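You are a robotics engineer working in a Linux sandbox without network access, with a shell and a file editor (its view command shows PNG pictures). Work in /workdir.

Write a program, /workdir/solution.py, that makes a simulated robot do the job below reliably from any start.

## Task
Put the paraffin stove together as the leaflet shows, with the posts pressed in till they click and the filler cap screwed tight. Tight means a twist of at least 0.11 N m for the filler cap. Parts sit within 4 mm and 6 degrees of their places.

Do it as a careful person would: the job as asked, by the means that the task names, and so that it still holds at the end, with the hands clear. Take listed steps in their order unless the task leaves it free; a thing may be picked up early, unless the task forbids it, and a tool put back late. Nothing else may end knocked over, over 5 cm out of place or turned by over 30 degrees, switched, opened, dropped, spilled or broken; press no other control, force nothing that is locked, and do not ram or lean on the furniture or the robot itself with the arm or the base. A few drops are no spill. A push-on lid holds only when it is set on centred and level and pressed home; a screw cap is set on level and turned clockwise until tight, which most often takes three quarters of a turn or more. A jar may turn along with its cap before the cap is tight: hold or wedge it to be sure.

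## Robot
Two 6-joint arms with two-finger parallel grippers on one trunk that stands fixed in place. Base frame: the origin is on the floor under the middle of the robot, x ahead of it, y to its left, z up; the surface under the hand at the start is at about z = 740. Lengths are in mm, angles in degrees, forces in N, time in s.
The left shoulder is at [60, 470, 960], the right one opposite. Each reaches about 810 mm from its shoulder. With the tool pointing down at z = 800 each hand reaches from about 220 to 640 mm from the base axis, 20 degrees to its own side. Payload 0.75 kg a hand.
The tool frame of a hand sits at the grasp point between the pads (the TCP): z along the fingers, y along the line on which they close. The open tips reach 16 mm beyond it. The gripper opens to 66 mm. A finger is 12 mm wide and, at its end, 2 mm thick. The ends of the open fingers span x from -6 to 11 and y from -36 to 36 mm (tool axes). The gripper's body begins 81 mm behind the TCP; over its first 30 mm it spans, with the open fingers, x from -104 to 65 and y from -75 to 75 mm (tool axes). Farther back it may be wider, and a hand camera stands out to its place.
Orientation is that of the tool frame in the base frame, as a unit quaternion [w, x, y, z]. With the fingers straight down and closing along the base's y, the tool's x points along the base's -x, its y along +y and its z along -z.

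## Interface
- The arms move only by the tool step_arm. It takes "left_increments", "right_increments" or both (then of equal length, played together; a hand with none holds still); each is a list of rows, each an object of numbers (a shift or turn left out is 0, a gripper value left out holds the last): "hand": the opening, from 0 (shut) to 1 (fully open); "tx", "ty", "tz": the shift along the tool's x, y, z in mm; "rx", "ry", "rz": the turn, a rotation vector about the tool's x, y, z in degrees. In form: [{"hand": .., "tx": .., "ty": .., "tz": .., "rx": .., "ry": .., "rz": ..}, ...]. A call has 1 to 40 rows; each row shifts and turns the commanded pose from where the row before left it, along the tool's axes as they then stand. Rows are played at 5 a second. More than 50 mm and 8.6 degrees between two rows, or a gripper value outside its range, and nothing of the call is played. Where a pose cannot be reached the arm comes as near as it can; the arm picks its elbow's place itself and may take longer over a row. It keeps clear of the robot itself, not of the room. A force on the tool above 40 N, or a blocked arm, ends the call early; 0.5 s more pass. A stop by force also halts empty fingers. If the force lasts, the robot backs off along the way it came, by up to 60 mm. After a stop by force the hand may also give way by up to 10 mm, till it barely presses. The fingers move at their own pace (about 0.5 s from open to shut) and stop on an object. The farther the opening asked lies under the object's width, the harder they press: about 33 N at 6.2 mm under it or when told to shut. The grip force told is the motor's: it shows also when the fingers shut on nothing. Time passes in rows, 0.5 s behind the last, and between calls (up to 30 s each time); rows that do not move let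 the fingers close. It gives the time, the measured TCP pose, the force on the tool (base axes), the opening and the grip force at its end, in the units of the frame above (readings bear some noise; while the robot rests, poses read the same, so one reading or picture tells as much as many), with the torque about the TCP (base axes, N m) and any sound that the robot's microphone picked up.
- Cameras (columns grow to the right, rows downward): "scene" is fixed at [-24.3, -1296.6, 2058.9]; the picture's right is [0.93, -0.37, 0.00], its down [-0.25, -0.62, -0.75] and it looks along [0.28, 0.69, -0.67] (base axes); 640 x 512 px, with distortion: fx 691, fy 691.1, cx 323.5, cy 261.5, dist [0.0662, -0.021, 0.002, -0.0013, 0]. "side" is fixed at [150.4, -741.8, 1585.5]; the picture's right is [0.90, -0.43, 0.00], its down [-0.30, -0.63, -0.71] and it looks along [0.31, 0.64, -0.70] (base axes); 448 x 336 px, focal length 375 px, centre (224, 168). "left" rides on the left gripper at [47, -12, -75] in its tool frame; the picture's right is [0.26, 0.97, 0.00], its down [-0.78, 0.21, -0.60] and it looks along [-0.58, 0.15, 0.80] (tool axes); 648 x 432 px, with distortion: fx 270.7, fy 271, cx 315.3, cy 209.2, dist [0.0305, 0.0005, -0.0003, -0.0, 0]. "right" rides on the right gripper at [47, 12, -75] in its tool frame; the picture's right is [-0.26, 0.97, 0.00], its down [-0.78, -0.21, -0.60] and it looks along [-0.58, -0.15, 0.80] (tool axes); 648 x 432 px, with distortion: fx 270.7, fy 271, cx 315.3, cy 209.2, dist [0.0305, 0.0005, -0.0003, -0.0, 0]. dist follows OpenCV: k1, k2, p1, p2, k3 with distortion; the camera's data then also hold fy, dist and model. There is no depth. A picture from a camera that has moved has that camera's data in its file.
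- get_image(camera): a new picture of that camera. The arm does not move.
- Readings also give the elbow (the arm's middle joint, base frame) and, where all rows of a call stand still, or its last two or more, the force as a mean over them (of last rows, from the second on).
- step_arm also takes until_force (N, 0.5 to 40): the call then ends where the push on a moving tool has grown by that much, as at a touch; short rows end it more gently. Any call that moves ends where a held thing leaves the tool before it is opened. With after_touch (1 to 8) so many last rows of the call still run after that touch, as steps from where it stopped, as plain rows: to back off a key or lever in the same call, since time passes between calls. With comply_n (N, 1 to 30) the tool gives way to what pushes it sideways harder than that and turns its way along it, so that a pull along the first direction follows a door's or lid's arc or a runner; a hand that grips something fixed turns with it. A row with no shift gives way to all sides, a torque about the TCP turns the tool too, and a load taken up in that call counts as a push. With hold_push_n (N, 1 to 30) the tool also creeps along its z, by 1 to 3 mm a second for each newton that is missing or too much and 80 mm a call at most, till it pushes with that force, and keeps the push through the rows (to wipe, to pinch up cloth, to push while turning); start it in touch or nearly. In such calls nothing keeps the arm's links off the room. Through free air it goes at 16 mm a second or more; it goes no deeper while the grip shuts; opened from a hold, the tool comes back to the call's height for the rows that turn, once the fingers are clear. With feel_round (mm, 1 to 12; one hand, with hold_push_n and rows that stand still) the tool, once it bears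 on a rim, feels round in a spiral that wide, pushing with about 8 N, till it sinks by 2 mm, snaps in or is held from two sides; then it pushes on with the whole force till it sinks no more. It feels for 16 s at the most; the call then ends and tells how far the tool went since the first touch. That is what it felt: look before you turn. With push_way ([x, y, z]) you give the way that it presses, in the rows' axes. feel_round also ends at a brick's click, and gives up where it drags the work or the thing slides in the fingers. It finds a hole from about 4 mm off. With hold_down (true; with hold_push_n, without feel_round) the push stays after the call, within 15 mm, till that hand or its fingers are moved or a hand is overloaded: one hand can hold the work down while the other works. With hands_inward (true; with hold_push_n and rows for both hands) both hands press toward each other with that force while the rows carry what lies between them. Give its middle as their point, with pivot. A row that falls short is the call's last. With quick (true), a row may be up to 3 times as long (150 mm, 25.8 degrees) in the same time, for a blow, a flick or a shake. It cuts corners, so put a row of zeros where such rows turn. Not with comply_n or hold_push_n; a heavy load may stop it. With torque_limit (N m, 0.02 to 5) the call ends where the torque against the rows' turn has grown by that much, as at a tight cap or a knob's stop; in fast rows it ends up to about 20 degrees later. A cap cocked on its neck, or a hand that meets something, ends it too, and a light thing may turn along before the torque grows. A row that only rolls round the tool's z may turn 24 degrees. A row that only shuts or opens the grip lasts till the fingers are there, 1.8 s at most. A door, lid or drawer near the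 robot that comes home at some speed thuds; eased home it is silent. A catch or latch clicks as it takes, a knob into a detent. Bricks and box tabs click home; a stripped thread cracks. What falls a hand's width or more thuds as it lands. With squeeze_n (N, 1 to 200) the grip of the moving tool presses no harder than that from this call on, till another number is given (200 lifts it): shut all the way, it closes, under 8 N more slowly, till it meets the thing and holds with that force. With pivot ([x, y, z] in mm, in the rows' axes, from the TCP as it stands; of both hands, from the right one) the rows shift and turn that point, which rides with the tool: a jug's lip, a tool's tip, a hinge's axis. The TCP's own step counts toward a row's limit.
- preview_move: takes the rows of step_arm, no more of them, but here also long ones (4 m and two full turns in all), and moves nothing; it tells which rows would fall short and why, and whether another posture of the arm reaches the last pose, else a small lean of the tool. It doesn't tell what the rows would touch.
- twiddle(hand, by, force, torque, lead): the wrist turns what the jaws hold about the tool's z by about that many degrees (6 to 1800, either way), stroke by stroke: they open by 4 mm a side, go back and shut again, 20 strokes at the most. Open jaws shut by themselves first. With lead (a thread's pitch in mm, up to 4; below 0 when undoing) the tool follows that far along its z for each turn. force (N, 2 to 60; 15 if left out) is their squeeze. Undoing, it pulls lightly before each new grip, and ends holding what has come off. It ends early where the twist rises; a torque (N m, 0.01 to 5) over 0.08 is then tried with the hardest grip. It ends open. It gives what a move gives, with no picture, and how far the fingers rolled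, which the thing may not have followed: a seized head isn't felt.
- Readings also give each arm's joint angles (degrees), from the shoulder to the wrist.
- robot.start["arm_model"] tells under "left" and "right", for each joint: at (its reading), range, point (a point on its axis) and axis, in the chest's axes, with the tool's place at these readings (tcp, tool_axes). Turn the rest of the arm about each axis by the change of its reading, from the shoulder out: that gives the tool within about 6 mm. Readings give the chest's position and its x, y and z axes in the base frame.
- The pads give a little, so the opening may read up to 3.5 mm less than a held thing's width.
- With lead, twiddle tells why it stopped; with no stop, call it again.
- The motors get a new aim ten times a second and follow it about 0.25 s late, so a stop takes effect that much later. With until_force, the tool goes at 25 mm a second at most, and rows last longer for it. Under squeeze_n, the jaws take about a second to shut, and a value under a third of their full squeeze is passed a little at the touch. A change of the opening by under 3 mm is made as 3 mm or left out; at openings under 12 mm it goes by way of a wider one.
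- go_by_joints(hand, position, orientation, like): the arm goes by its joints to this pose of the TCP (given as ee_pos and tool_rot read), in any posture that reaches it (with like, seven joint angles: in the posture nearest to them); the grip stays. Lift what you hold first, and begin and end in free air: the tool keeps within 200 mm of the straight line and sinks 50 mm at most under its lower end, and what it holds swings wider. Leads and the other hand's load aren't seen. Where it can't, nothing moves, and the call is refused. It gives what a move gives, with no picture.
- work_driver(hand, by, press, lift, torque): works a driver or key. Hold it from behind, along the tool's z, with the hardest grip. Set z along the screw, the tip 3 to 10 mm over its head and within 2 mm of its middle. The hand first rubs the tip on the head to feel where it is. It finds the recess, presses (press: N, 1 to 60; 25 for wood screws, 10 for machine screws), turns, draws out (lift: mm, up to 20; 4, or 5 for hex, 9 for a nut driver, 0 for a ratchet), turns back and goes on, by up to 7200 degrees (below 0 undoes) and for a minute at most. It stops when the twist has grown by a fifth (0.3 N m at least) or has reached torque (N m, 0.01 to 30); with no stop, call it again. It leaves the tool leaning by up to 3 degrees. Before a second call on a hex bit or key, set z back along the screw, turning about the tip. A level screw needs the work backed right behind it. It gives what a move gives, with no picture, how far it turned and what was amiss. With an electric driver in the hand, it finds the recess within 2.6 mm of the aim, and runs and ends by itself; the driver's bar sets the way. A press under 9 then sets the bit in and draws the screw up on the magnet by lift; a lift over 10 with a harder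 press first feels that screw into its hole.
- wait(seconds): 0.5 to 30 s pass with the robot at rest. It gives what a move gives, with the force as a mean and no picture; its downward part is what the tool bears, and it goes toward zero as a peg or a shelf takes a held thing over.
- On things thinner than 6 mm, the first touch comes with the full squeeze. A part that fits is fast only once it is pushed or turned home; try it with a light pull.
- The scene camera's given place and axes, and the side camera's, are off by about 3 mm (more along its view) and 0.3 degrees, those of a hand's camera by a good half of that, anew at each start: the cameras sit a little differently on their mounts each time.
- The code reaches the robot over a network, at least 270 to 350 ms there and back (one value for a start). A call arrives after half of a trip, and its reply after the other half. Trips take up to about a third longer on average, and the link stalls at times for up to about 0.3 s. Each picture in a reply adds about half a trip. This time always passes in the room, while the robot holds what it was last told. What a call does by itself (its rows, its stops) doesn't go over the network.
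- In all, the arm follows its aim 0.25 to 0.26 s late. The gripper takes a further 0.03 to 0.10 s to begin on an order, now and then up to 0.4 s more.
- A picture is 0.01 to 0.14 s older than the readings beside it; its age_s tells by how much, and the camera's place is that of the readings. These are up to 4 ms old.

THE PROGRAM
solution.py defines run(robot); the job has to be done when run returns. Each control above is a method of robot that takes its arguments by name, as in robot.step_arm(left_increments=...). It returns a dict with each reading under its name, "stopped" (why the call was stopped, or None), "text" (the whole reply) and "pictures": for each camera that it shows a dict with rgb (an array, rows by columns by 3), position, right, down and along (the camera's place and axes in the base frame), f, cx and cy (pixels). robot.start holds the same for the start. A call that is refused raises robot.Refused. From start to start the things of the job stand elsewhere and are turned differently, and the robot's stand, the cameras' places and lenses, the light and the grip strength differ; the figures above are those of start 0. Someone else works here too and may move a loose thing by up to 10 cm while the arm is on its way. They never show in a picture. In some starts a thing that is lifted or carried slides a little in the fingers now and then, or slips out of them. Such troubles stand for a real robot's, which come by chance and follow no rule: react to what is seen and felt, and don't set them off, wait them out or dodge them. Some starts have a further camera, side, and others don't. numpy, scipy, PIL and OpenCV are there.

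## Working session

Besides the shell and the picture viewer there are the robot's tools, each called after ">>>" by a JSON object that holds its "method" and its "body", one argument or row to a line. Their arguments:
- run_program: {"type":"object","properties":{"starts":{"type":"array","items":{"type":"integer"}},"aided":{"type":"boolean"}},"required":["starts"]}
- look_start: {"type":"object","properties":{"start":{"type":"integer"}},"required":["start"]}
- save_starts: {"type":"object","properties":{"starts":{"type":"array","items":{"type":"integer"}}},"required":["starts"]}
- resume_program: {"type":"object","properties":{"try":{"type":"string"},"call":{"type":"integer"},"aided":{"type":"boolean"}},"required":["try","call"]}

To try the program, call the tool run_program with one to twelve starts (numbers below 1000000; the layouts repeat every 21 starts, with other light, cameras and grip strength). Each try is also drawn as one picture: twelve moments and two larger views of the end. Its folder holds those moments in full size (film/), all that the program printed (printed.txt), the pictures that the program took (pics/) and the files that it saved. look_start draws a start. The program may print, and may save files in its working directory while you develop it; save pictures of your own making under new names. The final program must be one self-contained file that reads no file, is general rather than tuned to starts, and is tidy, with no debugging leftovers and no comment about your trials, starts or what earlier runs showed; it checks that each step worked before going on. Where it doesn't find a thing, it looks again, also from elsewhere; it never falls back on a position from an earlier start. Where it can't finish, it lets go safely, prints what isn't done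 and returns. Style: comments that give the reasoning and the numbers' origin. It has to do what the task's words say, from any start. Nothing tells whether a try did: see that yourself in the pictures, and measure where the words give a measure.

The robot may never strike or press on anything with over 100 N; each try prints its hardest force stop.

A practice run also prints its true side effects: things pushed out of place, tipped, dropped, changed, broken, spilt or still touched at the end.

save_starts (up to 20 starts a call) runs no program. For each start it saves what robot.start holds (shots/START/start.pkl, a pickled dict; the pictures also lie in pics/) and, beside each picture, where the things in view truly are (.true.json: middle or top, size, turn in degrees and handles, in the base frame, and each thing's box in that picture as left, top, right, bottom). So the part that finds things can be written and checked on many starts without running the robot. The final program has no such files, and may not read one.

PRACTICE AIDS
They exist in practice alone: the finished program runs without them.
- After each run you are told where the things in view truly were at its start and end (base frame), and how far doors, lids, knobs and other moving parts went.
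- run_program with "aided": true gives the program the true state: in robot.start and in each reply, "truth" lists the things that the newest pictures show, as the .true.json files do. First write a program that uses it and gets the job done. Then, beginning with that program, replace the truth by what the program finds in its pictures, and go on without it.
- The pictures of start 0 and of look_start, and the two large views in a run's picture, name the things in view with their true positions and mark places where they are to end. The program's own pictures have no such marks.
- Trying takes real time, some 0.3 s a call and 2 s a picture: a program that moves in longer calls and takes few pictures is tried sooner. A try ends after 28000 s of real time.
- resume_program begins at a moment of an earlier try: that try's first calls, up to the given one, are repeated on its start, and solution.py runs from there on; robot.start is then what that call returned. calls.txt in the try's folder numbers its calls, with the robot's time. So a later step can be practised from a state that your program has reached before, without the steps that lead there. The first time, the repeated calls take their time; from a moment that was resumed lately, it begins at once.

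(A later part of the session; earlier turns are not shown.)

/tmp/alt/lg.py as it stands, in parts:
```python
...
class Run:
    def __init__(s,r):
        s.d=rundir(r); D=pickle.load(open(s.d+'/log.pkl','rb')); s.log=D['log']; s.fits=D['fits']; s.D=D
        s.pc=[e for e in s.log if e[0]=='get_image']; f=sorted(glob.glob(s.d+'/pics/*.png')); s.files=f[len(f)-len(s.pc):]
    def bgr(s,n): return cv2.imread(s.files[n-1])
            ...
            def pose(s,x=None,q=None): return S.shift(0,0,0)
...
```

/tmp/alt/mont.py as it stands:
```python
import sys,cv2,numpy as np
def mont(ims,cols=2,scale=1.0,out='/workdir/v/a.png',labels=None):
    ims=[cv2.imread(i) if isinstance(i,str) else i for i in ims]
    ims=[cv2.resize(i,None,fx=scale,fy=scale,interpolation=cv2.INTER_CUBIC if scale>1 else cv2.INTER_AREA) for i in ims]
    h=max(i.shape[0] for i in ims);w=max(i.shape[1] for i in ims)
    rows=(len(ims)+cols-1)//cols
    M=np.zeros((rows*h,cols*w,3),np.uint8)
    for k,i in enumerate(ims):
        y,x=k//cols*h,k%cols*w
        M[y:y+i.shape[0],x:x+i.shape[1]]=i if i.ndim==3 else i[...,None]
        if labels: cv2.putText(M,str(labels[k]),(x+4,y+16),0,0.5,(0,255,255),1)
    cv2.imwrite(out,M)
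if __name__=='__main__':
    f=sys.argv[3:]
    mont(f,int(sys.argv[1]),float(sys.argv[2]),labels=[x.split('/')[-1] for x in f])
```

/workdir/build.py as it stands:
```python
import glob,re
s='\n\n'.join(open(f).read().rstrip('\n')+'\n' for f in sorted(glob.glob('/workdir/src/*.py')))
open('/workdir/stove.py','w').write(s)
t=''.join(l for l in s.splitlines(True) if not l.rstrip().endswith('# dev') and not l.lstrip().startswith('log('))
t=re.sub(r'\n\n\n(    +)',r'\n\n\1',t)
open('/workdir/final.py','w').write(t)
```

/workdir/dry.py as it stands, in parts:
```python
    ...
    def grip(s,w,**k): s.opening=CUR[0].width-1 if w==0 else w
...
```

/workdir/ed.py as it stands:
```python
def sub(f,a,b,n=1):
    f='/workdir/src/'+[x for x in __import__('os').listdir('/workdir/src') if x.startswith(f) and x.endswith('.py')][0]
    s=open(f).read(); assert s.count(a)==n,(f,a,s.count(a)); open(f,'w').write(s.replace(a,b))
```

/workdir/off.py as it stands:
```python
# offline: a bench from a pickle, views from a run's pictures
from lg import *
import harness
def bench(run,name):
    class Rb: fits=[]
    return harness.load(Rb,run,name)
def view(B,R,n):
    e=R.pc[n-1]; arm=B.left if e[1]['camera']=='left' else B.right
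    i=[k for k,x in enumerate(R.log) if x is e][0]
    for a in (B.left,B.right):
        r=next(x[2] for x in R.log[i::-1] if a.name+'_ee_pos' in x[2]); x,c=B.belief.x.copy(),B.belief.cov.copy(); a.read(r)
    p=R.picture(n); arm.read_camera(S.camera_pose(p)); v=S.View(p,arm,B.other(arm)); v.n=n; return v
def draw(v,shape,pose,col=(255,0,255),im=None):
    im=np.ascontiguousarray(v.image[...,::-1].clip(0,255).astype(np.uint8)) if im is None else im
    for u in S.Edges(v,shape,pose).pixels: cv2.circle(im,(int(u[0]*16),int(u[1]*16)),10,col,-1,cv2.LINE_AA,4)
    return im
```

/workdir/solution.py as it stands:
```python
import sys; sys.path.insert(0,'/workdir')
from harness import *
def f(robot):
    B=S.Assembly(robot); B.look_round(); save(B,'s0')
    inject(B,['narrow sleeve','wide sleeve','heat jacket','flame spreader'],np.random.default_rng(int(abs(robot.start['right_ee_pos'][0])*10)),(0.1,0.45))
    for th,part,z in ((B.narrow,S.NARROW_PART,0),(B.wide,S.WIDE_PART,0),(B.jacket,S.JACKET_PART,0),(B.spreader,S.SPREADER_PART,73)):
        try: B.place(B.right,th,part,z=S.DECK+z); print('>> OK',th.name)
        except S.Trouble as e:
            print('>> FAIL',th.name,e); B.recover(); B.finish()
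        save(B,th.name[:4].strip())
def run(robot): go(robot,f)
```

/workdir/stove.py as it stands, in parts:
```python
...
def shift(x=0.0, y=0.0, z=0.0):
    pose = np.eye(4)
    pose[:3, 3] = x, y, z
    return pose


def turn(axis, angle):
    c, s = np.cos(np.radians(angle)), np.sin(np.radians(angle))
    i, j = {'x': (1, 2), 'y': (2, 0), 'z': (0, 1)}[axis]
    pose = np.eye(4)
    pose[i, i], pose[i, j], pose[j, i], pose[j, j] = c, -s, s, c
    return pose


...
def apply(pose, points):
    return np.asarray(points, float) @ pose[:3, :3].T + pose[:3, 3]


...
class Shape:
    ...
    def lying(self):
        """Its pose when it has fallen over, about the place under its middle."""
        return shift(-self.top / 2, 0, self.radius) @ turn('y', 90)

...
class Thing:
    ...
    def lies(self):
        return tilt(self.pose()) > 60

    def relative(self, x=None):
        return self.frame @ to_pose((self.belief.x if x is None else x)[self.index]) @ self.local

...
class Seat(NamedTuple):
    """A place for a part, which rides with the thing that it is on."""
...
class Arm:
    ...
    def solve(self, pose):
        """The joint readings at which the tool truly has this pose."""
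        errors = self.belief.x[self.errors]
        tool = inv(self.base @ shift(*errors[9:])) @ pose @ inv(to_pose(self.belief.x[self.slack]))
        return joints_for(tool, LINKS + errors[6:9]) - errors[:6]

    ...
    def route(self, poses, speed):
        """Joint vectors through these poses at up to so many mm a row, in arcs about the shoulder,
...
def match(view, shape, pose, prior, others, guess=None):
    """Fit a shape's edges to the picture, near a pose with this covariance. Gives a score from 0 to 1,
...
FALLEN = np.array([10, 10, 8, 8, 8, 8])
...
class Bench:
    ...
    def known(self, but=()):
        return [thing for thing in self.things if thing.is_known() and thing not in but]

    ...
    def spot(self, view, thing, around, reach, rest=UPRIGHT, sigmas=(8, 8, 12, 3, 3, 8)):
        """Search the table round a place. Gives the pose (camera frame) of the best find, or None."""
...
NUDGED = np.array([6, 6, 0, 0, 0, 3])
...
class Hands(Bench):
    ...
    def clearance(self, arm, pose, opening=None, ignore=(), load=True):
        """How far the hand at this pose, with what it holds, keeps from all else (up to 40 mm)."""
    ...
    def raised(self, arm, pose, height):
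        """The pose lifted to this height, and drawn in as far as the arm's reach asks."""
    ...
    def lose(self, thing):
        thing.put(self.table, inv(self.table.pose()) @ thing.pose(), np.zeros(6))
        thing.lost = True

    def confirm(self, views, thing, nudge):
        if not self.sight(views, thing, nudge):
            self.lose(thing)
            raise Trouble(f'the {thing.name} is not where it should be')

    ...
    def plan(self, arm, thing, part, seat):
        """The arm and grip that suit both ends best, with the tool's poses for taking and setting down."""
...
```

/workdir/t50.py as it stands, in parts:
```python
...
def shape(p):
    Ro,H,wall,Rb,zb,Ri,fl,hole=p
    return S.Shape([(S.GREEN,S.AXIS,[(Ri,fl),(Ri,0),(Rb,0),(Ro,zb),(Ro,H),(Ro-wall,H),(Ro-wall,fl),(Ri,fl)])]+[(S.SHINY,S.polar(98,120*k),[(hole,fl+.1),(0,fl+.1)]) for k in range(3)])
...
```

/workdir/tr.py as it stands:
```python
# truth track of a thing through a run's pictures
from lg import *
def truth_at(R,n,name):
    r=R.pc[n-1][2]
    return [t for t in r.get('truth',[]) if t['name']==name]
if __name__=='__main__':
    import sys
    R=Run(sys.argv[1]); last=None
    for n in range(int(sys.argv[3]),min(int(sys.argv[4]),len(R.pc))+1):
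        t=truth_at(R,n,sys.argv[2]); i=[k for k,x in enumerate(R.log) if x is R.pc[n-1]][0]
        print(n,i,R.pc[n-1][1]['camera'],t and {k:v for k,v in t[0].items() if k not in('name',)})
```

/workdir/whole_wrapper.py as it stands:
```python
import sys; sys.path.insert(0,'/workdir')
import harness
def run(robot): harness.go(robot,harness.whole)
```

View /workdir/v/a.png

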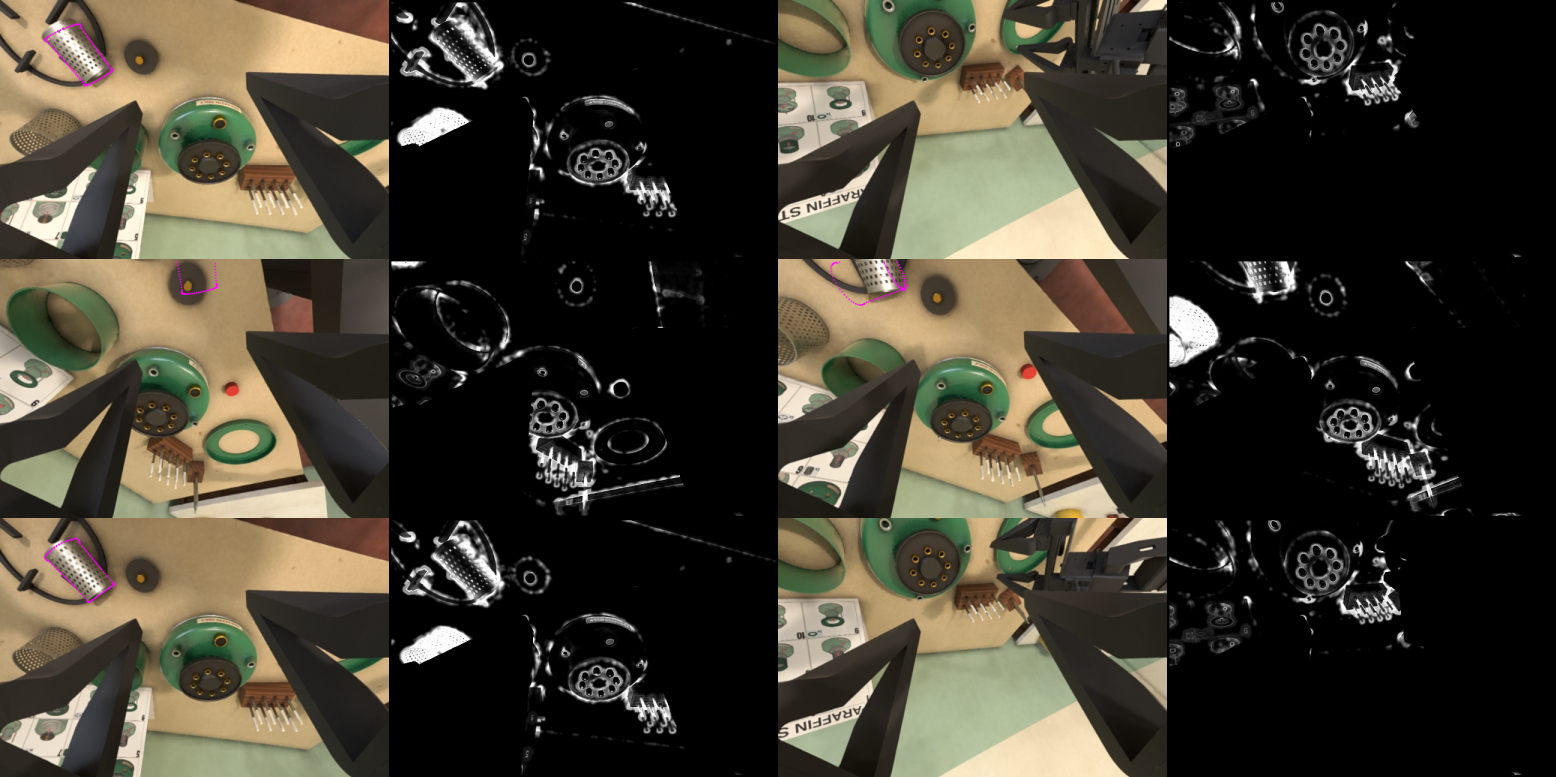

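```bash
cd /workdir && sed -i "s#f=sorted(glob.glob(s.d+'/pics/\*.png'))#f=sorted(glob.glob(s.d+'/pics/*.png'),key=lambda p:int(p.split('/')[-1].split('_')[0]))#" lg.py && cat > t66.py <<'E'
from off import *
from tr import truth_at
import sys
def test(k,state,attr,ns):
    R=Run(f'045_start{k}'); B=bench(f'045_start{k}',state); th=getattr(B,attr)
    th.origin=S.Seat(th.parent,th.relative()); B.lose(th); out=[]
    for n in ns:
        T=truth_at(R,n,th.name)
        if not T: continue
        T=T[0]; v=view(B,R,n); C=S.inv(v.pose())
        best=None
        P=S.shift(*T['centre'])@S.turn('z',T['yaw']+90)@S.turn('y',90)@S.shift(z=-40)
        others=[(o.shape,C@o.pose()) for o in B.known([th])]
        sc,cnt,ch,_=S.match(v,th.shape,C@P,np.diag([4,4,4,5,5,5.])**2,others)
        if cnt<40: continue
        p=B.spot(v,th,np.array(T['centre'][:2])+(30,20),150,th.shape.lying(),(8,8,6,6,6,6))
        out.append(f"{n}:{sc:.2f}/{cnt}/{'-' if p is None else round(S.norm(S.apply(v.pose()@p,(0,0,40))-T['centre']))}")
    print(k,attr,' '.join(out),flush=True)
for a in ((0,'s0','narrow',range(24,28)),(4,'s0','narrow',range(24,28)),(1,'s0','narrow',range(24,33)),(2,'s0','narrow',range(24,50)),(3,'s0','narrow',range(24,62)),(2,'narr','wide',range(257,275)),(3,'narr','wide',range(110,114))): test(*a)
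E
python3 t66.py
```

```text
0 narrow 24:0.29/137/6 25:0.28/178/6 26:0.30/137/6 27:0.28/305/5
4 narrow 24:0.25/50/21 25:0.31/65/- 26:0.33/80/3 27:0.29/305/-
1 narrow 24:0.38/165/7 25:0.34/167/7 26:0.27/149/14 27:0.37/173/- 28:0.42/121/6 29:0.41/123/6 30:0.40/118/7 31:0.29/171/- 32:0.41/120/6
2 narrow 24:0.07/128/37 25:0.07/137/5 26:0.07/169/5 27:0.10/153/5 28:0.18/136/5 29:0.11/104/5 34:0.08/104/- 35:0.15/168/8 36:0.11/109/4 37:0.16/82/10 38:0.11/125/6 47:0.08/93/-
3 narrow 25:0.30/72/- 26:0.20/163/- 29:0.19/66/8 30:0.23/165/3 33:0.27/75/- 34:0.20/155/- 37:0.28/72/6 38:0.19/155/- 40:0.28/53/7 41:0.22/161/5 42:0.17/149/5 43:0.34/177/5 44:0.36/143/5 50:0.10/81/- 57:0.38/61/5 59:0.29/83/7 60:0.39/43/-
2 wide 257:0.33/130/11 258:0.41/144/9 259:0.36/189/20 260:0.14/215/- 261:0.29/256/- 262:0.32/225/3 263:0.38/203/3 264:0.30/224/3 265:0.29/196/3 266:0.36/138/3 267:0.22/215/- 268:0.30/141/- 269:0.43/80/- 270:0.27/221/7 271:0.41/110/5 272:0.39/111/- 274:0.33/60/-
3 wide 110:0.31/218/7 111:0.18/280/7 112:0.44/277/6 113:0.32/232/7
```

```bash
cd /workdir && sed -n 186,214p runs/045_start3/printed.txt | cut -c1-220; cat > t67.py <<'E'
from off import *
S.log=print
R=Run('045_start3'); B=bench('045_start3','wide'); th=B.wide
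for n in (112,113):
  v=view(B,R,n)
  seat=S.Seat(B.tank,S.shift(z=92))
  arm,take,put=B.plan(B.right,th,S.WIDE_PART,seat)
  goal=take@S.shift(z=-55); print(arm.q,arm.solve(goal),B.clearance(arm,goal,22),B.clearance(arm,goal,66))
  start=arm.pose()
  for h in (None,1040,1100,1160):
    way=[goal] if h is None else [B.raised(arm,start,h),B.raised(arm,goal,h),goal]
    P=np.array(arm.route(way,25)); print(h,P.min(0),P.max(0),np.abs(np.diff(P,axis=0)).max(),min(B.clearance(arm,arm.pose(q=q),66) for q in P))
E
python3 t67.py
```

```text
hangs [-1.48  0.02 -0.63  0.03 -0.54  0.44] [0.36, 0.36]
>> DROP wide sleeve row 6 at [ 562.07 -344.21  911.57]
  [271] !! step_arm None ['heard: thud']
Trying again, as the wide sleeve slipped out.
   evidence tank 0.15 1 4.0 best 3.0
   evidence tank 1 -1 6.3 best 4.0
   evidence wide sleeve 0.15 1 -29.9 best 3.0
   evidence wide sleeve 0.15 1 0.0 best 3.0
   evidence wide sleeve 0.15 1 -27.8 best 3.0
   evidence wide sleeve 0.15 1 -28.9 best 3.0
   evidence wide sleeve 0.15 1 -23.0 best 3.0
   evidence wide sleeve 0.15 1 -28.3 best 3.0
   evidence wide sleeve 0.15 1 -29.2 best 3.0
   evidence wide sleeve 0.15 1 -28.4 best 3.0
   evidence wide sleeve 0.15 1 -27.5 best 3.0
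   evidence wide sleeve 0.15 1 -27.8 best 3.0
   evidence wide sleeve 0.15 1 -26.2 best 3.0
   evidence wide sleeve 0.15 1 -26.9 best 3.0
   evidence wide sleeve 0.15 1 -26.0 best 3.0
   evidence wide sleeve 0.15 1 -27.2 best 3.0
   evidence wide sleeve 0.15 1 0.2 best 3.0
   evidence tank 0.15 1 0.0 best 3.0
  guess wide sleeve [ 464.08 -327.12  738.72] 90.0 22.5 [ 504.34 -326.09  786.75] 90.0
plan wide sleeve right 7.9 36.0 [ 39.  34. 118. -93.  20. -56.] [ 51.  50.  64. -60.  29.  75.]
making room for right
Trying again, as the right hand has no free way.
plan wide sleeve right 7.9 36.0 [ 39.  34. 118. -93.  20. -56.] [ 51.  50.  64. -60.  29.  75.]
making room for right
Trying again, as the right hand has no free way.
plan wide sleeve right 7.9 36.0 [ 39.  34. 118. -93.  20. -56.] [ 51.  50.  64. -60.  29.  75.]
[26.04 29.61 64.5   0.56 84.72 29.66] [ 42.75  22.66 122.84 -75.58  22.88 -71.15] 19.77563024701044 19.775630247010497
None [  22.86   13.87   64.58  -75.58   11.68 -180.57] [ 42.75  29.58 123.13  14.95  84.65 165.87] 346.43652756296956 6.971146058222814
1040 [  22.86   -1.94   57.98  -75.58   22.88 -178.48] [ 42.75  29.6  122.84  11.52  91.38 174.18] 352.664119851019 19.757246114321106
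1100 [  22.86   -3.11   42.52  -75.58   22.88 -177.71] [ 42.75  31.84 122.84  10.85 104.44 175.56] 353.2712901694225 19.752911905248993
1160 [  22.5    -2.94   37.83  -75.58   22.88 -177.17] [ 42.75  29.57 122.84  10.78 113.92 176.55] 353.7141074991917 19.754573088999734
plan wide sleeve right 7.9 36.0 [ 39.  34. 118. -93.  20. -56.] [ 51.  50.  64. -60.  29.  75.]
[  6.29  25.72  70.26   0.27  82.71 -31.54] [ 42.75  22.66 122.84 -75.58  22.88 -71.16] 19.77563024701044 19.775630247010497
None [  6.38  20.53  70.35 -75.58  22.88 -79.26] [ 42.75  25.7  122.84   0.18  82.64 -31.72] 3.6947145258391885 14.196460621030838
1040 [   6.29   -0.82   63.81  -75.58   22.88 -125.77] [ 42.75  25.7  122.84   0.27  89.59 -31.54] 4.6407421888673355 19.751570946714594
1100 [   6.29   -2.41   49.98  -75.58   22.88 -132.96] [ 42.75  26.89 122.84   0.27 101.83 -31.54] 4.486364636338166 19.754131730020788
1160 [   6.29   -2.41   37.21  -75.58   22.88 -138.36] [ 42.75  27.32 122.84   0.27 114.16 -31.54] 5.559441087854758 19.756739684671572
```

```bash
cd /workdir && python3 - <<'E'
from ed import sub
sub('g','''        heights = np.arange(max(start[2, 3], goal[2, 3]), 1200, 30)
        ways = [[goal]] + [[self.raised(arm, start, height), self.raised(arm, goal, height), goal] for height in heights]
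''','''        bridges = [(self.raised(arm, start, height), self.raised(arm, goal, height))
                   for height in np.arange(max(start[2, 3], goal[2, 3]), 1200, 30)]
        ways = [[goal]] + [[up, over, goal] for up, over in bridges]
        # The tool's shortest turn may be one that the wrist cannot make; halving the joints' turns avoids it.
        ways += [[up, arm.pose(q=(arm.solve(up) + arm.solve(over)) / 2), over, goal] for up, over in bridges]
''')
sub('g','''            merit, take, put, thing.local = max(options, key=lambda option: option[0])
''','''            # What did not work out is tried with another grip.
            merit, take, put, thing.local = max(options, key=lambda option: option[0] + self.attempt * self.random.random())
''')
sub('g','''            self.confirm(views, thing, NUDGED)
        elif''','''            self.confirm(views, thing, FALLEN / 2 if thing.lies() else NUDGED)
        elif''')
E
python3 build.py && (time python3 dry.py 0 | tail -12) 2>&1 | cut -c1-200; cat dry.py; cp whole_wrapper.py solution.py
```

```text
6  ok {'heat jack': (np.float64(2.3), 'r')}
8  ok {'wide slee': (np.float64(2.0), 'r'), 'heat jack': (np.float64(-0.1), 'r'), 'post': (np.float64(1.3), 'l')}
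       right wide sleeve jump 8 lo [ -5.  40.  12.   0.  58. -97.] hi [44. 64. 68. 43. 83. -0.]
       right wide sleeve jump 0 lo [44. 64. 12.  0. 67. -0.] hi [44. 64. 12.  0. 67. -0.]
       right wide sleeve jump 4 lo [44. 60. 12.  0. 51. -0.] hi [44. 64. 31.  0. 67. -0.]
10  ok {'wide slee': (np.float64(2.7), 'r'), 'heat jack': (np.float64(0.9), 'r'), 'post': (np.float64(2.6), 'l')}
12  ok {'heat jack': (np.float64(1.6), 'r'), 'post': (np.float64(2.5), 'l')}
14  ok {'heat jack': (np.float64(1.6), 'r'), 'post': (np.float64(-5.0), 'l')}
       left post jump 28 lo [ -34.   44.   34.  -38.   15. -107.] hi [-22.  62.  68.  63.  75.  48.]
16  ok {'wide slee': (np.float64(2.3), 'r'), 'heat jack': (np.float64(0.3), 'r'), 'post': (np.float64(1.1), 'l')}
18  ok {'heat jack': (np.float64(2.3), 'r')}
20  ok {'heat jack': (np.float64(1.7), 'r')}

real	5m21.653s
user	5m21.119s
sys	0m0.064s
# kinematic dry run of the whole job with perfect arms and sight
from fake import *
import sys,traceback
S.log=lambda *a:None
W=[]
def patch(B):
    def follow(s,path,width=None):
        P=np.array([s.q]+list(path)); j=np.abs(np.diff(P,axis=0)).max()
        if j>25 or P[:,4].min()<4 or np.abs(P[:,5]).max()>165 or np.abs(P[:,3]).max()>120 or P[:,2].min()<12 or P[:,4].max()>122: W.append((s.name,s.held and s.held.name,'jump',round(j),'lo',P.min(0).round(),'hi',P.max(0).round()))
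        s.q=s.command=path[-1]
        if width is not None: s.opening=width
    S.Arm.follow=follow
    def jump(s,pose): s.q=s.command=s.solve(pose); s.anchored=True
    S.Arm.jump=jump
    S.Arm.settle=lambda *a:None
    def relax(s,width=None):
        if width is not None: s.opening=width
    S.Arm.relax=relax
    def grip(s,w,**k): s.opening=CUR[0].width-1 if w==0 else w
    S.Arm.grip=grip
    S.Arm.has_clicked=lambda s:True
    H=S.Assembly
    H.photo=lambda *a:None; H.sight=lambda *a,**k:True; H.scores=lambda *a:0
    def touch(s,arm,point): arm.move(S.shift(*(point-arm.pose()[:3,3]))@arm.pose()); arm.force=np.array([0,0,20.]); return 0
    H.touch=touch; H.bear_down=lambda *a:None
    def lower(s,arm,part,seat): arm.move(s.aim(arm,seat,max(part.stop,0),arm.pose())); return max(part.stop,0)
    H.lower=lower
    def tighten(s):
        arm,holder,seat=s.left,s.right,S.Seat(s.tank,S.shift(*S.NECK[:2],57.3)); grip=S.pointing((0,0,23),0,0,-20)
        s.travel(arm,S.shift(z=40)@seat.pose()@grip,width=42); s.hold_tank(holder,seat.pose()@grip@S.turn('z',20)); arm.move(seat.pose()@grip)
        arm.move(S.shift(z=45)@arm.pose()); holder.move(S.shift(z=40)@holder.pose())
    H.tighten_cap=tighten
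CUR=[None]; f0=S.Assembly.fit; p0=S.Assembly.plan; M={}
def fit(s,arm,thing,part,seat): CUR[0]=part; return f0(s,arm,thing,part,seat)
S.Assembly.fit=fit
def lg(*a):
    if a[0]=='plan': M[a[1]]=min(M.get(a[1],(99,)),(a[3],a[2][0]))
S.log=lg
def dry(k,moved=None,rng=None):
    B=bench(k); patch(B); W.clear(); M.clear()
    for th,xy in ((B.cap,(310,120)),(B.posts,(620,440)),(B.wicks,(600,250))):
        if th.lost: th.put(B.table,S.shift(*xy)@S.turn('z',rng.uniform(-25,25)),np.zeros(6))
    note=''
    if moved:
        th=getattr(B,moved)
        for _ in range(200):
            d=S.polar(rng.uniform(30,100),rng.uniform(0,360)); p=S.shift(*d)@th.pose()@S.turn('z',rng.uniform(-30,30))
            if B.is_vacant(th,p) and p[0,3]-th.shape.radius>200: th.put(B.table,S.inv(B.table.pose())@p,np.zeros(6)); note=f'{moved} to {p[:2,3]}'; break
    try:
        for name,step in B.steps()[1:]: step()
        B.clear_hands(); r='ok'
    except S.Trouble as e: r='TROUBLE '+str(e)
    print(k,note,r,{n[:9]:v for n,v in M.items() if v[0]<3 and not (n=='pot support' and v[0]>-3)},flush=True)
    for w in W: print('      ',*w)
if __name__=='__main__':
    rng=np.random.default_rng(int(sys.argv[1]))
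    for k in range(int(sys.argv[1]),21,2): dry(k,rng.choice(sys.argv[2:]) if sys.argv[2:] else None,rng)
```

>>> {"method": "run_program", "body": {
  "starts": [13,14,15,16,17,18,19,20,21,22,23,24],
  "aided": true
}}

```text
start 13: the program ran to its end; ended at 1200 s after 584 calls; force stops 0; side effects: none; picture: runs/046_start13/film.png
truly, at the start (base frame, mm): stove tank middle [510.0, 33.0, 790.0], turned -84.0 degrees; wick middle [557.0, 306.0, 803.0], turned -90.0 degrees; wick middle [557.0, 272.0, 803.0], turned -90.0 degrees; wick middle [557.0, 238.0, 803.0], turned -90.0 degrees; wick middle [557.0, 204.0, 803.0], turned -90.0 degrees; wick middle [593.0, 306.0, 803.0], turned -90.0 degrees; wick middle [593.0, 272.0, 803.0], turned -90.0 degrees; wick middle [593.0, 238.0, 803.0], turned -90.0 degrees; wick middle [593.0, 204.0, 803.0], turned -90.0 degrees; narrow sleeve middle [404.0, -154.0, 780.0], turned -100.0 degrees; wide sleeve middle [563.0, -387.0, 780.0], turned -124.0 degrees; heat jacket middle [563.0, -206.0, 780.0], turned -98.0 degrees; flame spreader middle [318.0, -101.0, 752.0], turned -102.0 degrees; drip plate middle [371.0, 362.0, 748.0], turned -88.0 degrees; pot support middle [367.0, -311.0, 756.0], turned -88.0 degrees; post middle [615.0, 462.0, 814.0], turned -74.0 degrees
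truly, at the end (base frame, mm): stove tank middle [513.0, 33.0, 790.0], turned -84.0 degrees; narrow sleeve middle [513.0, 34.0, 872.0], turned 6.0 degrees; wide sleeve middle [514.0, 34.0, 872.0], turned -17.0 degrees; heat jacket middle [513.0, 34.0, 872.0], turned -114.0 degrees; flame spreader middle [513.0, 35.0, 916.0], turned 147.0 degrees; drip plate middle [512.0, 34.0, 926.0], turned 156.0 degrees; pot support middle [512.0, 35.0, 937.0], turned 4.0 degrees; post middle [611.0, 43.0, 864.0], turned -47.0 degrees; post middle [455.0, 112.0, 864.0], turned -63.0 degrees; post middle [474.0, -57.0, 864.0], turned -131.0 degrees; filler cap middle [419.0, 23.0, 805.0], turned -2.0 degrees; wick block middle [574.0, 256.0, 760.0], turned -91.0 degrees; post block middle [622.0, 431.0, 760.0], turned -73.0 degrees
1.08 -0.02 -0.76 -0.03 -0.07  0.07] [0.57, 0.52, 0.52, 0.56] [513.85  29.49   5.76]
  lower 0.3,-1.3,11.3 0.9,-0.8,10.8 0.3,0.3,6.7 0.1,0.5,5.5 0.0,-0.1,2.7 -0.6,0.1,-0.5 0.9,-0.2,-3.6 1.4,-0.4,-5.8 -0.1,-0.2,-15.0 1.5,-0.5,-15.1/4 2.8,-1.2,-15.0/7 z 3.0 tilt 1.1 [ 1.2 -2.   7.9]
   press [ 0.57 -0.6   3.  ] 129.0 [ 1.2 -2.   7.9] []
  [520] !! step_arm None ['heard: snap']
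pressed [1.  0.8 9.4] [ 2.11 -1.13  2.04] ['snap']
== saved s4 at call 522 t=1079.5
plan drip plate left 13.9 6.0 [-40.  40. 103.   7.  40. -34.] [-46.  41.  60.  -0.  73.  81.]
miss [ 0.29 -0.41 -0.93] [ 0.08  0.19 -0.11 -0.26 -0.11  0.33] [ 0.26 -0.36 -0.09  0.1 ]
grasp [-0.28  0.49 -2.77] opening 3.3 [0.53, 0.53]
hangs [-0.61 -0.01  0.38  0.73 -0.7   1.76] [0.6, 0.6]
held drip plate [-0.76  0.02  0.57  0.25 -0.54  1.8 ] [0.27, 0.4, 0.42, 0.27] [514.32  29.52   5.82]
held drip plate [-0.51  0.08  0.86  0.16 -0.48  1.95] [0.31, 0.31, 0.39, 0.3] [514.4   29.56   5.81]
  lower 0.0,0.8,10.2y0.3 0.0,0.6,7.8y0.3 -0.2,0.5,4.3y0.3 -0.1,-0.0,0.0y0.2 -0.1,-1.0,-1.0y0.1 0.7,0.3,-4.1y0.2 -1.6,1.7,-10.7 z 3.3 tilt 0.8 [-2.   2.5 -2. ]
held drip plate [-0.51  0.03  0.55  0.12 -0.49  1.89] [0.34, 0.33, 0.4, 0.32] [514.48  29.57   5.81]
  highest side [-1.02  2.01  3.05] 1.7
check drip plate [  -0.67    1.15    1.15    0.44   -0.14 -119.77] [0.33, 0.44, 0.45, 0.25]
== saved s5 at call 554 t=1132.6
plan pot support right -2.5 48.0 [ 52.  50.  99. -61.  57. 139.] [54. 51. 53. -3. 28.  3.]
miss [ 0.8   0.33 -0.3 ] [-0.26 -0.26  0.16  0.04 -0.75 -0.33] [ 0.39 -0.53 -0.04  0.17]
grasp [0.08 0.51 0.35] opening 57.8 [0.26, 0.27]
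hangs [ 1.67  0.03 -3.04 -1.49 -0.96 -1.09] [0.23, 0.23]
held pot support [ 0.61  0.1  -0.76 -1.93 -0.53 -1.54] [0.28, 0.16, 0.22, 0.16] [514.25  29.34   5.92]
  lower -0.6,-0.9,0.8y-0.3 -0.9,-0.9,-0.3y-0.4 0.9,-1.4,-0.1y-0.8 -0.7,0.8,-2.7y-0.7 0.1,-0.2,-4.8/2y-0.7 1.1,-0.6,-8.3y-0.7 0.7,1.1,-7.9y-0.7 -0.9,1.9,-10.3/7 z 0.7 tilt 0.7 [1.2 2.1 4.2]
held pot support [ 1.23  0.13  0.59 -1.14 -1.14 -1.92] [0.34, 0.1, 0.22, 0.06] [514.37  29.27   5.93]
  highest side [-0.42  2.19  0.15] 1.4
   evidence pot support 1 1 19.9 best 17.2
check pot support [-1.01  2.82 -0.48  0.32 -0.55 88.4 ] [0.28, 0.17, 0.26, 0.06]
Trying again, as the pot support is not seated.
plan pot support right -5.1 48.0 [54. 51. 53. -6. 28.  7.] [54. 51. 53. -3. 28.  2.]
   evidence pot support 0.15 1 8.3 best 3.0
   evidence pot support 1 1 8.6 best 8.3
== saved s6 at call 581 t=1187.4
real 1587s cpu 103s calls 585

start 14: the program ran to its end; ended at 284 s after 106 calls; force stops 0; side effects: none; picture: runs/046_start14/film.png
truly, at the start (base frame, mm): stove tank middle [519.0, 12.0, 790.0], turned -90.0 degrees; wick middle [559.0, 289.0, 803.0], turned -91.0 degrees; wick middle [559.0, 255.0, 803.0], turned -91.0 degrees; wick middle [559.0, 221.0, 803.0], turned -91.0 degrees; wick middle [558.0, 187.0, 803.0], turned -91.0 degrees; wick middle [595.0, 289.0, 803.0], turned -91.0 degrees; wick middle [595.0, 255.0, 803.0], turned -91.0 degrees; wick middle [595.0, 221.0, 803.0], turned -91.0 degrees; wick middle [594.0, 187.0, 803.0], turned -91.0 degrees; narrow sleeve middle [304.0, -45.0, 780.0], turned -100.0 degrees; wide sleeve middle [598.0, -364.0, 780.0], turned -78.0 degrees; heat jacket middle [557.0, -207.0, 780.0], turned -101.0 degrees; flame spreader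 middle [332.0, -137.0, 752.0], turned -86.0 degrees; drip plate middle [399.0, 349.0, 748.0], turned -88.0 degrees; pot support middle [357.0, -321.0, 756.0], turned -81.0 degrees; post middle [625.0, 455.0, 814.0], turned -107.0 degrees
truly, at the end (base frame, mm): stove tank middle [519.0, 12.0, 790.0], turned -90.0 degrees; wick middle [559.0, 289.0, 803.0], turned -91.0 degrees; wick middle [559.0, 255.0, 803.0], turned -91.0 degrees; wick middle [559.0, 221.0, 803.0], turned -91.0 degrees; wick middle [558.0, 187.0, 803.0], turned -91.0 degrees; wick middle [595.0, 289.0, 803.0], turned -91.0 degrees; wick middle [595.0, 255.0, 803.0], turned -91.0 degrees; wick middle [595.0, 221.0, 803.0], turned -91.0 degrees; wick middle [594.0, 187.0, 803.0], turned -91.0 degrees; narrow sleeve middle [304.0, -45.0, 780.0], turned -100.0 degrees; wide sleeve middle [598.0, -364.0, 780.0], turned -78.0 degrees; heat jacket middle [557.0, -207.0, 780.0], turned -101.0 degrees; flame spreader middle [332.0, -137.0, 752.0], turned -86.0 degrees; drip plate middle [399.0, 349.0, 748.0], turned -88.0 degrees; pot support middle [357.0, -321.0, 756.0], turned -81.0 degrees; post middle [625.0, 455.0, 814.0], turned -107.0 degrees
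9.33 130.32 737.13] 1.0
  guess filler cap [279.36 130.1  737.11] 0.0 54.1 [279.34 130.32 737.12] 1.0
   evidence filler cap 1 1 33.1 best 12.8
  guess filler cap [270.49 132.59 737.21] 90.0 33.1 [285.26 126.96 742.3 ] 67.0
   evidence filler cap 1 1 35.1 best 16.8
  guess filler cap [273.58 138.27 737.22] 90.0 35.1 [282.06 125.97 747.77] 69.0
   evidence filler cap 1 1 34.3 best 17.8
  guess filler cap [275.24 139.03 737.2 ] 90.0 34.3 [281.15 126.09 748.8 ] 69.0
plan filler cap left -inf
plan filler cap right -inf
Trying again, as there is no way to handle the filler cap.
  guess filler cap [278.71 130.19 737.09] 0.0 53.2 [279.09 130.28 737.03] 0.0
   evidence filler cap 0.15 1 -10.6 best 3.0
  guess filler cap [279.33 130.32 737.08] 0.0 53.2 [279.38 130.33 736.87] 1.0
  guess filler cap [279.37 130.12 737.08] 0.0 53.1 [279.4  130.3  736.84] 1.0
  guess filler cap [279.47 129.86 737.08] 0.0 54.1 [279.37 130.3  736.93] 1.0
  guess filler cap [279.28 130.59 737.08] 0.0 53.3 [279.34 130.39 736.96] 1.0
   evidence filler cap 1 1 31.3 best 11.3
   evidence filler cap 1 -1 32.8 best 31.3
  guess filler cap [270.73 134.35 737.05] 90.0 32.8 [286.13 127.43 742.9 ] 68.0
   evidence filler cap 1 1 33.0 best 13.4
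  guess filler cap [273.73 137.86 737.15] 90.0 33.0 [282.21 124.9  745.81] 70.0
   evidence filler cap 1 1 35.4 best 13.7
  guess filler cap [276.59 139.63 737.15] 90.0 35.4 [280.39 125.25 748.19] 70.0
plan filler cap left -inf
plan filler cap right -inf
Trying again, as there is no way to handle the filler cap.
  guess filler cap [278.71 130.19 737.04] 0.0 54.5 [279.08 130.13 736.92] 0.0
   evidence filler cap 0.15 1 -10.6 best 3.0
  guess filler cap [279.37 130.3  737.04] 0.0 54.7 [279.34 130.12 736.81] 1.0
  guess filler cap [279.29 129.81 737.04] 0.0 54.9 [279.33 130.07 736.81] 1.0
  guess filler cap [279.53 129.89 737.04] 0.0 55.2 [279.36 130.08 736.81] 1.0
  guess filler cap [279.36 130.27 737.04] 0.0 55.0 [279.33 130.12 736.83] 1.0
   evidence filler cap 1 1 32.4 best 11.2
  guess filler cap [271.11 133.44 737.11] 90.0 32.4 [284.31 126.97 744.76] 69.0
   evidence filler cap 1 1 32.3 best 11.0
  guess filler cap [273.24 137.33 737.11] 90.0 32.3 [282.58 125.77 746.7 ] 70.0
   evidence filler cap 1 1 33.5 best 14.3
  guess filler cap [277.39 139.56 737.15] 90.0 33.5 [278.91 122.72 743.46] 67.0
plan filler cap left -inf
plan filler cap right -inf
TROUBLE there is no way to handle the filler cap
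== saved end at call 106 t=283.1
real 373s cpu 53s calls 107

start 15: the program ran to its end; ended at 1178 s after 568 calls; force stops 0; side effects: none; picture: runs/046_start15/film.png
truly, at the start (base frame, mm): stove tank middle [506.0, 23.0, 790.0], turned -97.0 degrees; wick middle [566.0, 319.0, 803.0], turned -89.0 degrees; wick middle [566.0, 285.0, 803.0], turned -89.0 degrees; wick middle [567.0, 251.0, 803.0], turned -89.0 degrees; wick middle [567.0, 217.0, 803.0], turned -89.0 degrees; wick middle [602.0, 320.0, 803.0], turned -89.0 degrees; wick middle [602.0, 286.0, 803.0], turned -89.0 degrees; wick middle [603.0, 252.0, 803.0], turned -89.0 degrees; wick middle [603.0, 218.0, 803.0], turned -89.0 degrees; narrow sleeve middle [408.0, -163.0, 780.0], turned -91.0 degrees; wide sleeve middle [582.0, -360.0, 780.0], turned -63.0 degrees; heat jacket middle [543.0, -212.0, 780.0], turned -89.0 degrees; flame spreader middle [303.0, -141.0, 752.0], turned -93.0 degrees; drip plate middle [392.0, 334.0, 748.0], turned -91.0 degrees; pot support middle [344.0, -329.0, 756.0], turned -88.0 degrees; post middle [636.0, 439.0, 814.0], turned -81.0 degrees
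truly, at the end (base frame, mm): stove tank middle [509.0, 22.0, 790.0], turned -97.0 degrees; wick middle [545.0, 33.0, 803.0], turned -81.0 degrees; wick middle [527.0, 56.0, 803.0], turned -84.0 degrees; wick middle [498.0, 59.0, 803.0], turned -54.0 degrees; wick middle [472.0, 12.0, 803.0], turned -115.0 degrees; wick middle [491.0, -11.0, 803.0], turned -80.0 degrees; wick middle [519.0, -14.0, 803.0], turned -80.0 degrees; wick middle [542.0, 4.0, 803.0], turned -110.0 degrees; narrow sleeve middle [509.0, 23.0, 872.0], turned -58.0 degrees; wide sleeve middle [508.0, 22.0, 872.0], turned 8.0 degrees; heat jacket middle [508.0, 23.0, 872.0], turned -82.0 degrees; flame spreader middle [509.0, 23.0, 916.0], turned 29.0 degrees; drip plate middle [508.0, 22.0, 926.0], turned 143.0 degrees; pot support middle [509.0, 24.0, 937.0], turned 175.0 degrees; post middle [606.0, 11.0, 864.0], turned -57.0 degrees; post middle [470.0, 112.0, 864.0], turned -55.0 degrees
.07  -7.21]
  lower 0.8,-1.9,10.8 0.4,0.5,5.0 -0.1,1.1,1.6 -0.6,0.9,-0.5 1.8,-2.1,0.4/2 -0.4,1.2,-3.0 -0.2,-0.0,-4.3 -0.1,-1.5,-14.0 2.4,-2.2,-15.2/7 z 2.8 tilt 0.4 [ 1.3 -2.7  7.9]
   press [ 2.36 -2.99  2.81] 142.5 [ 1.3 -2.7  7.9] []
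  [499] !! step_arm None ['heard: snap']
pressed [ 3.4 -5.  10.1] [ 2.45 -1.81  1.61] ['snap']
== saved s4 at call 501 t=1049.6
plan drip plate left 13.5 6.0 [-42.  44.  95.   8.  44. -35.] [-44.  42.  60.   0.  73.  95.]
miss [ 0.35 -2.65 -0.74] [-0.07  0.28 -0.4  -0.51 -0.04  0.06] [ 0.47 -0.15  0.04 -0.21]
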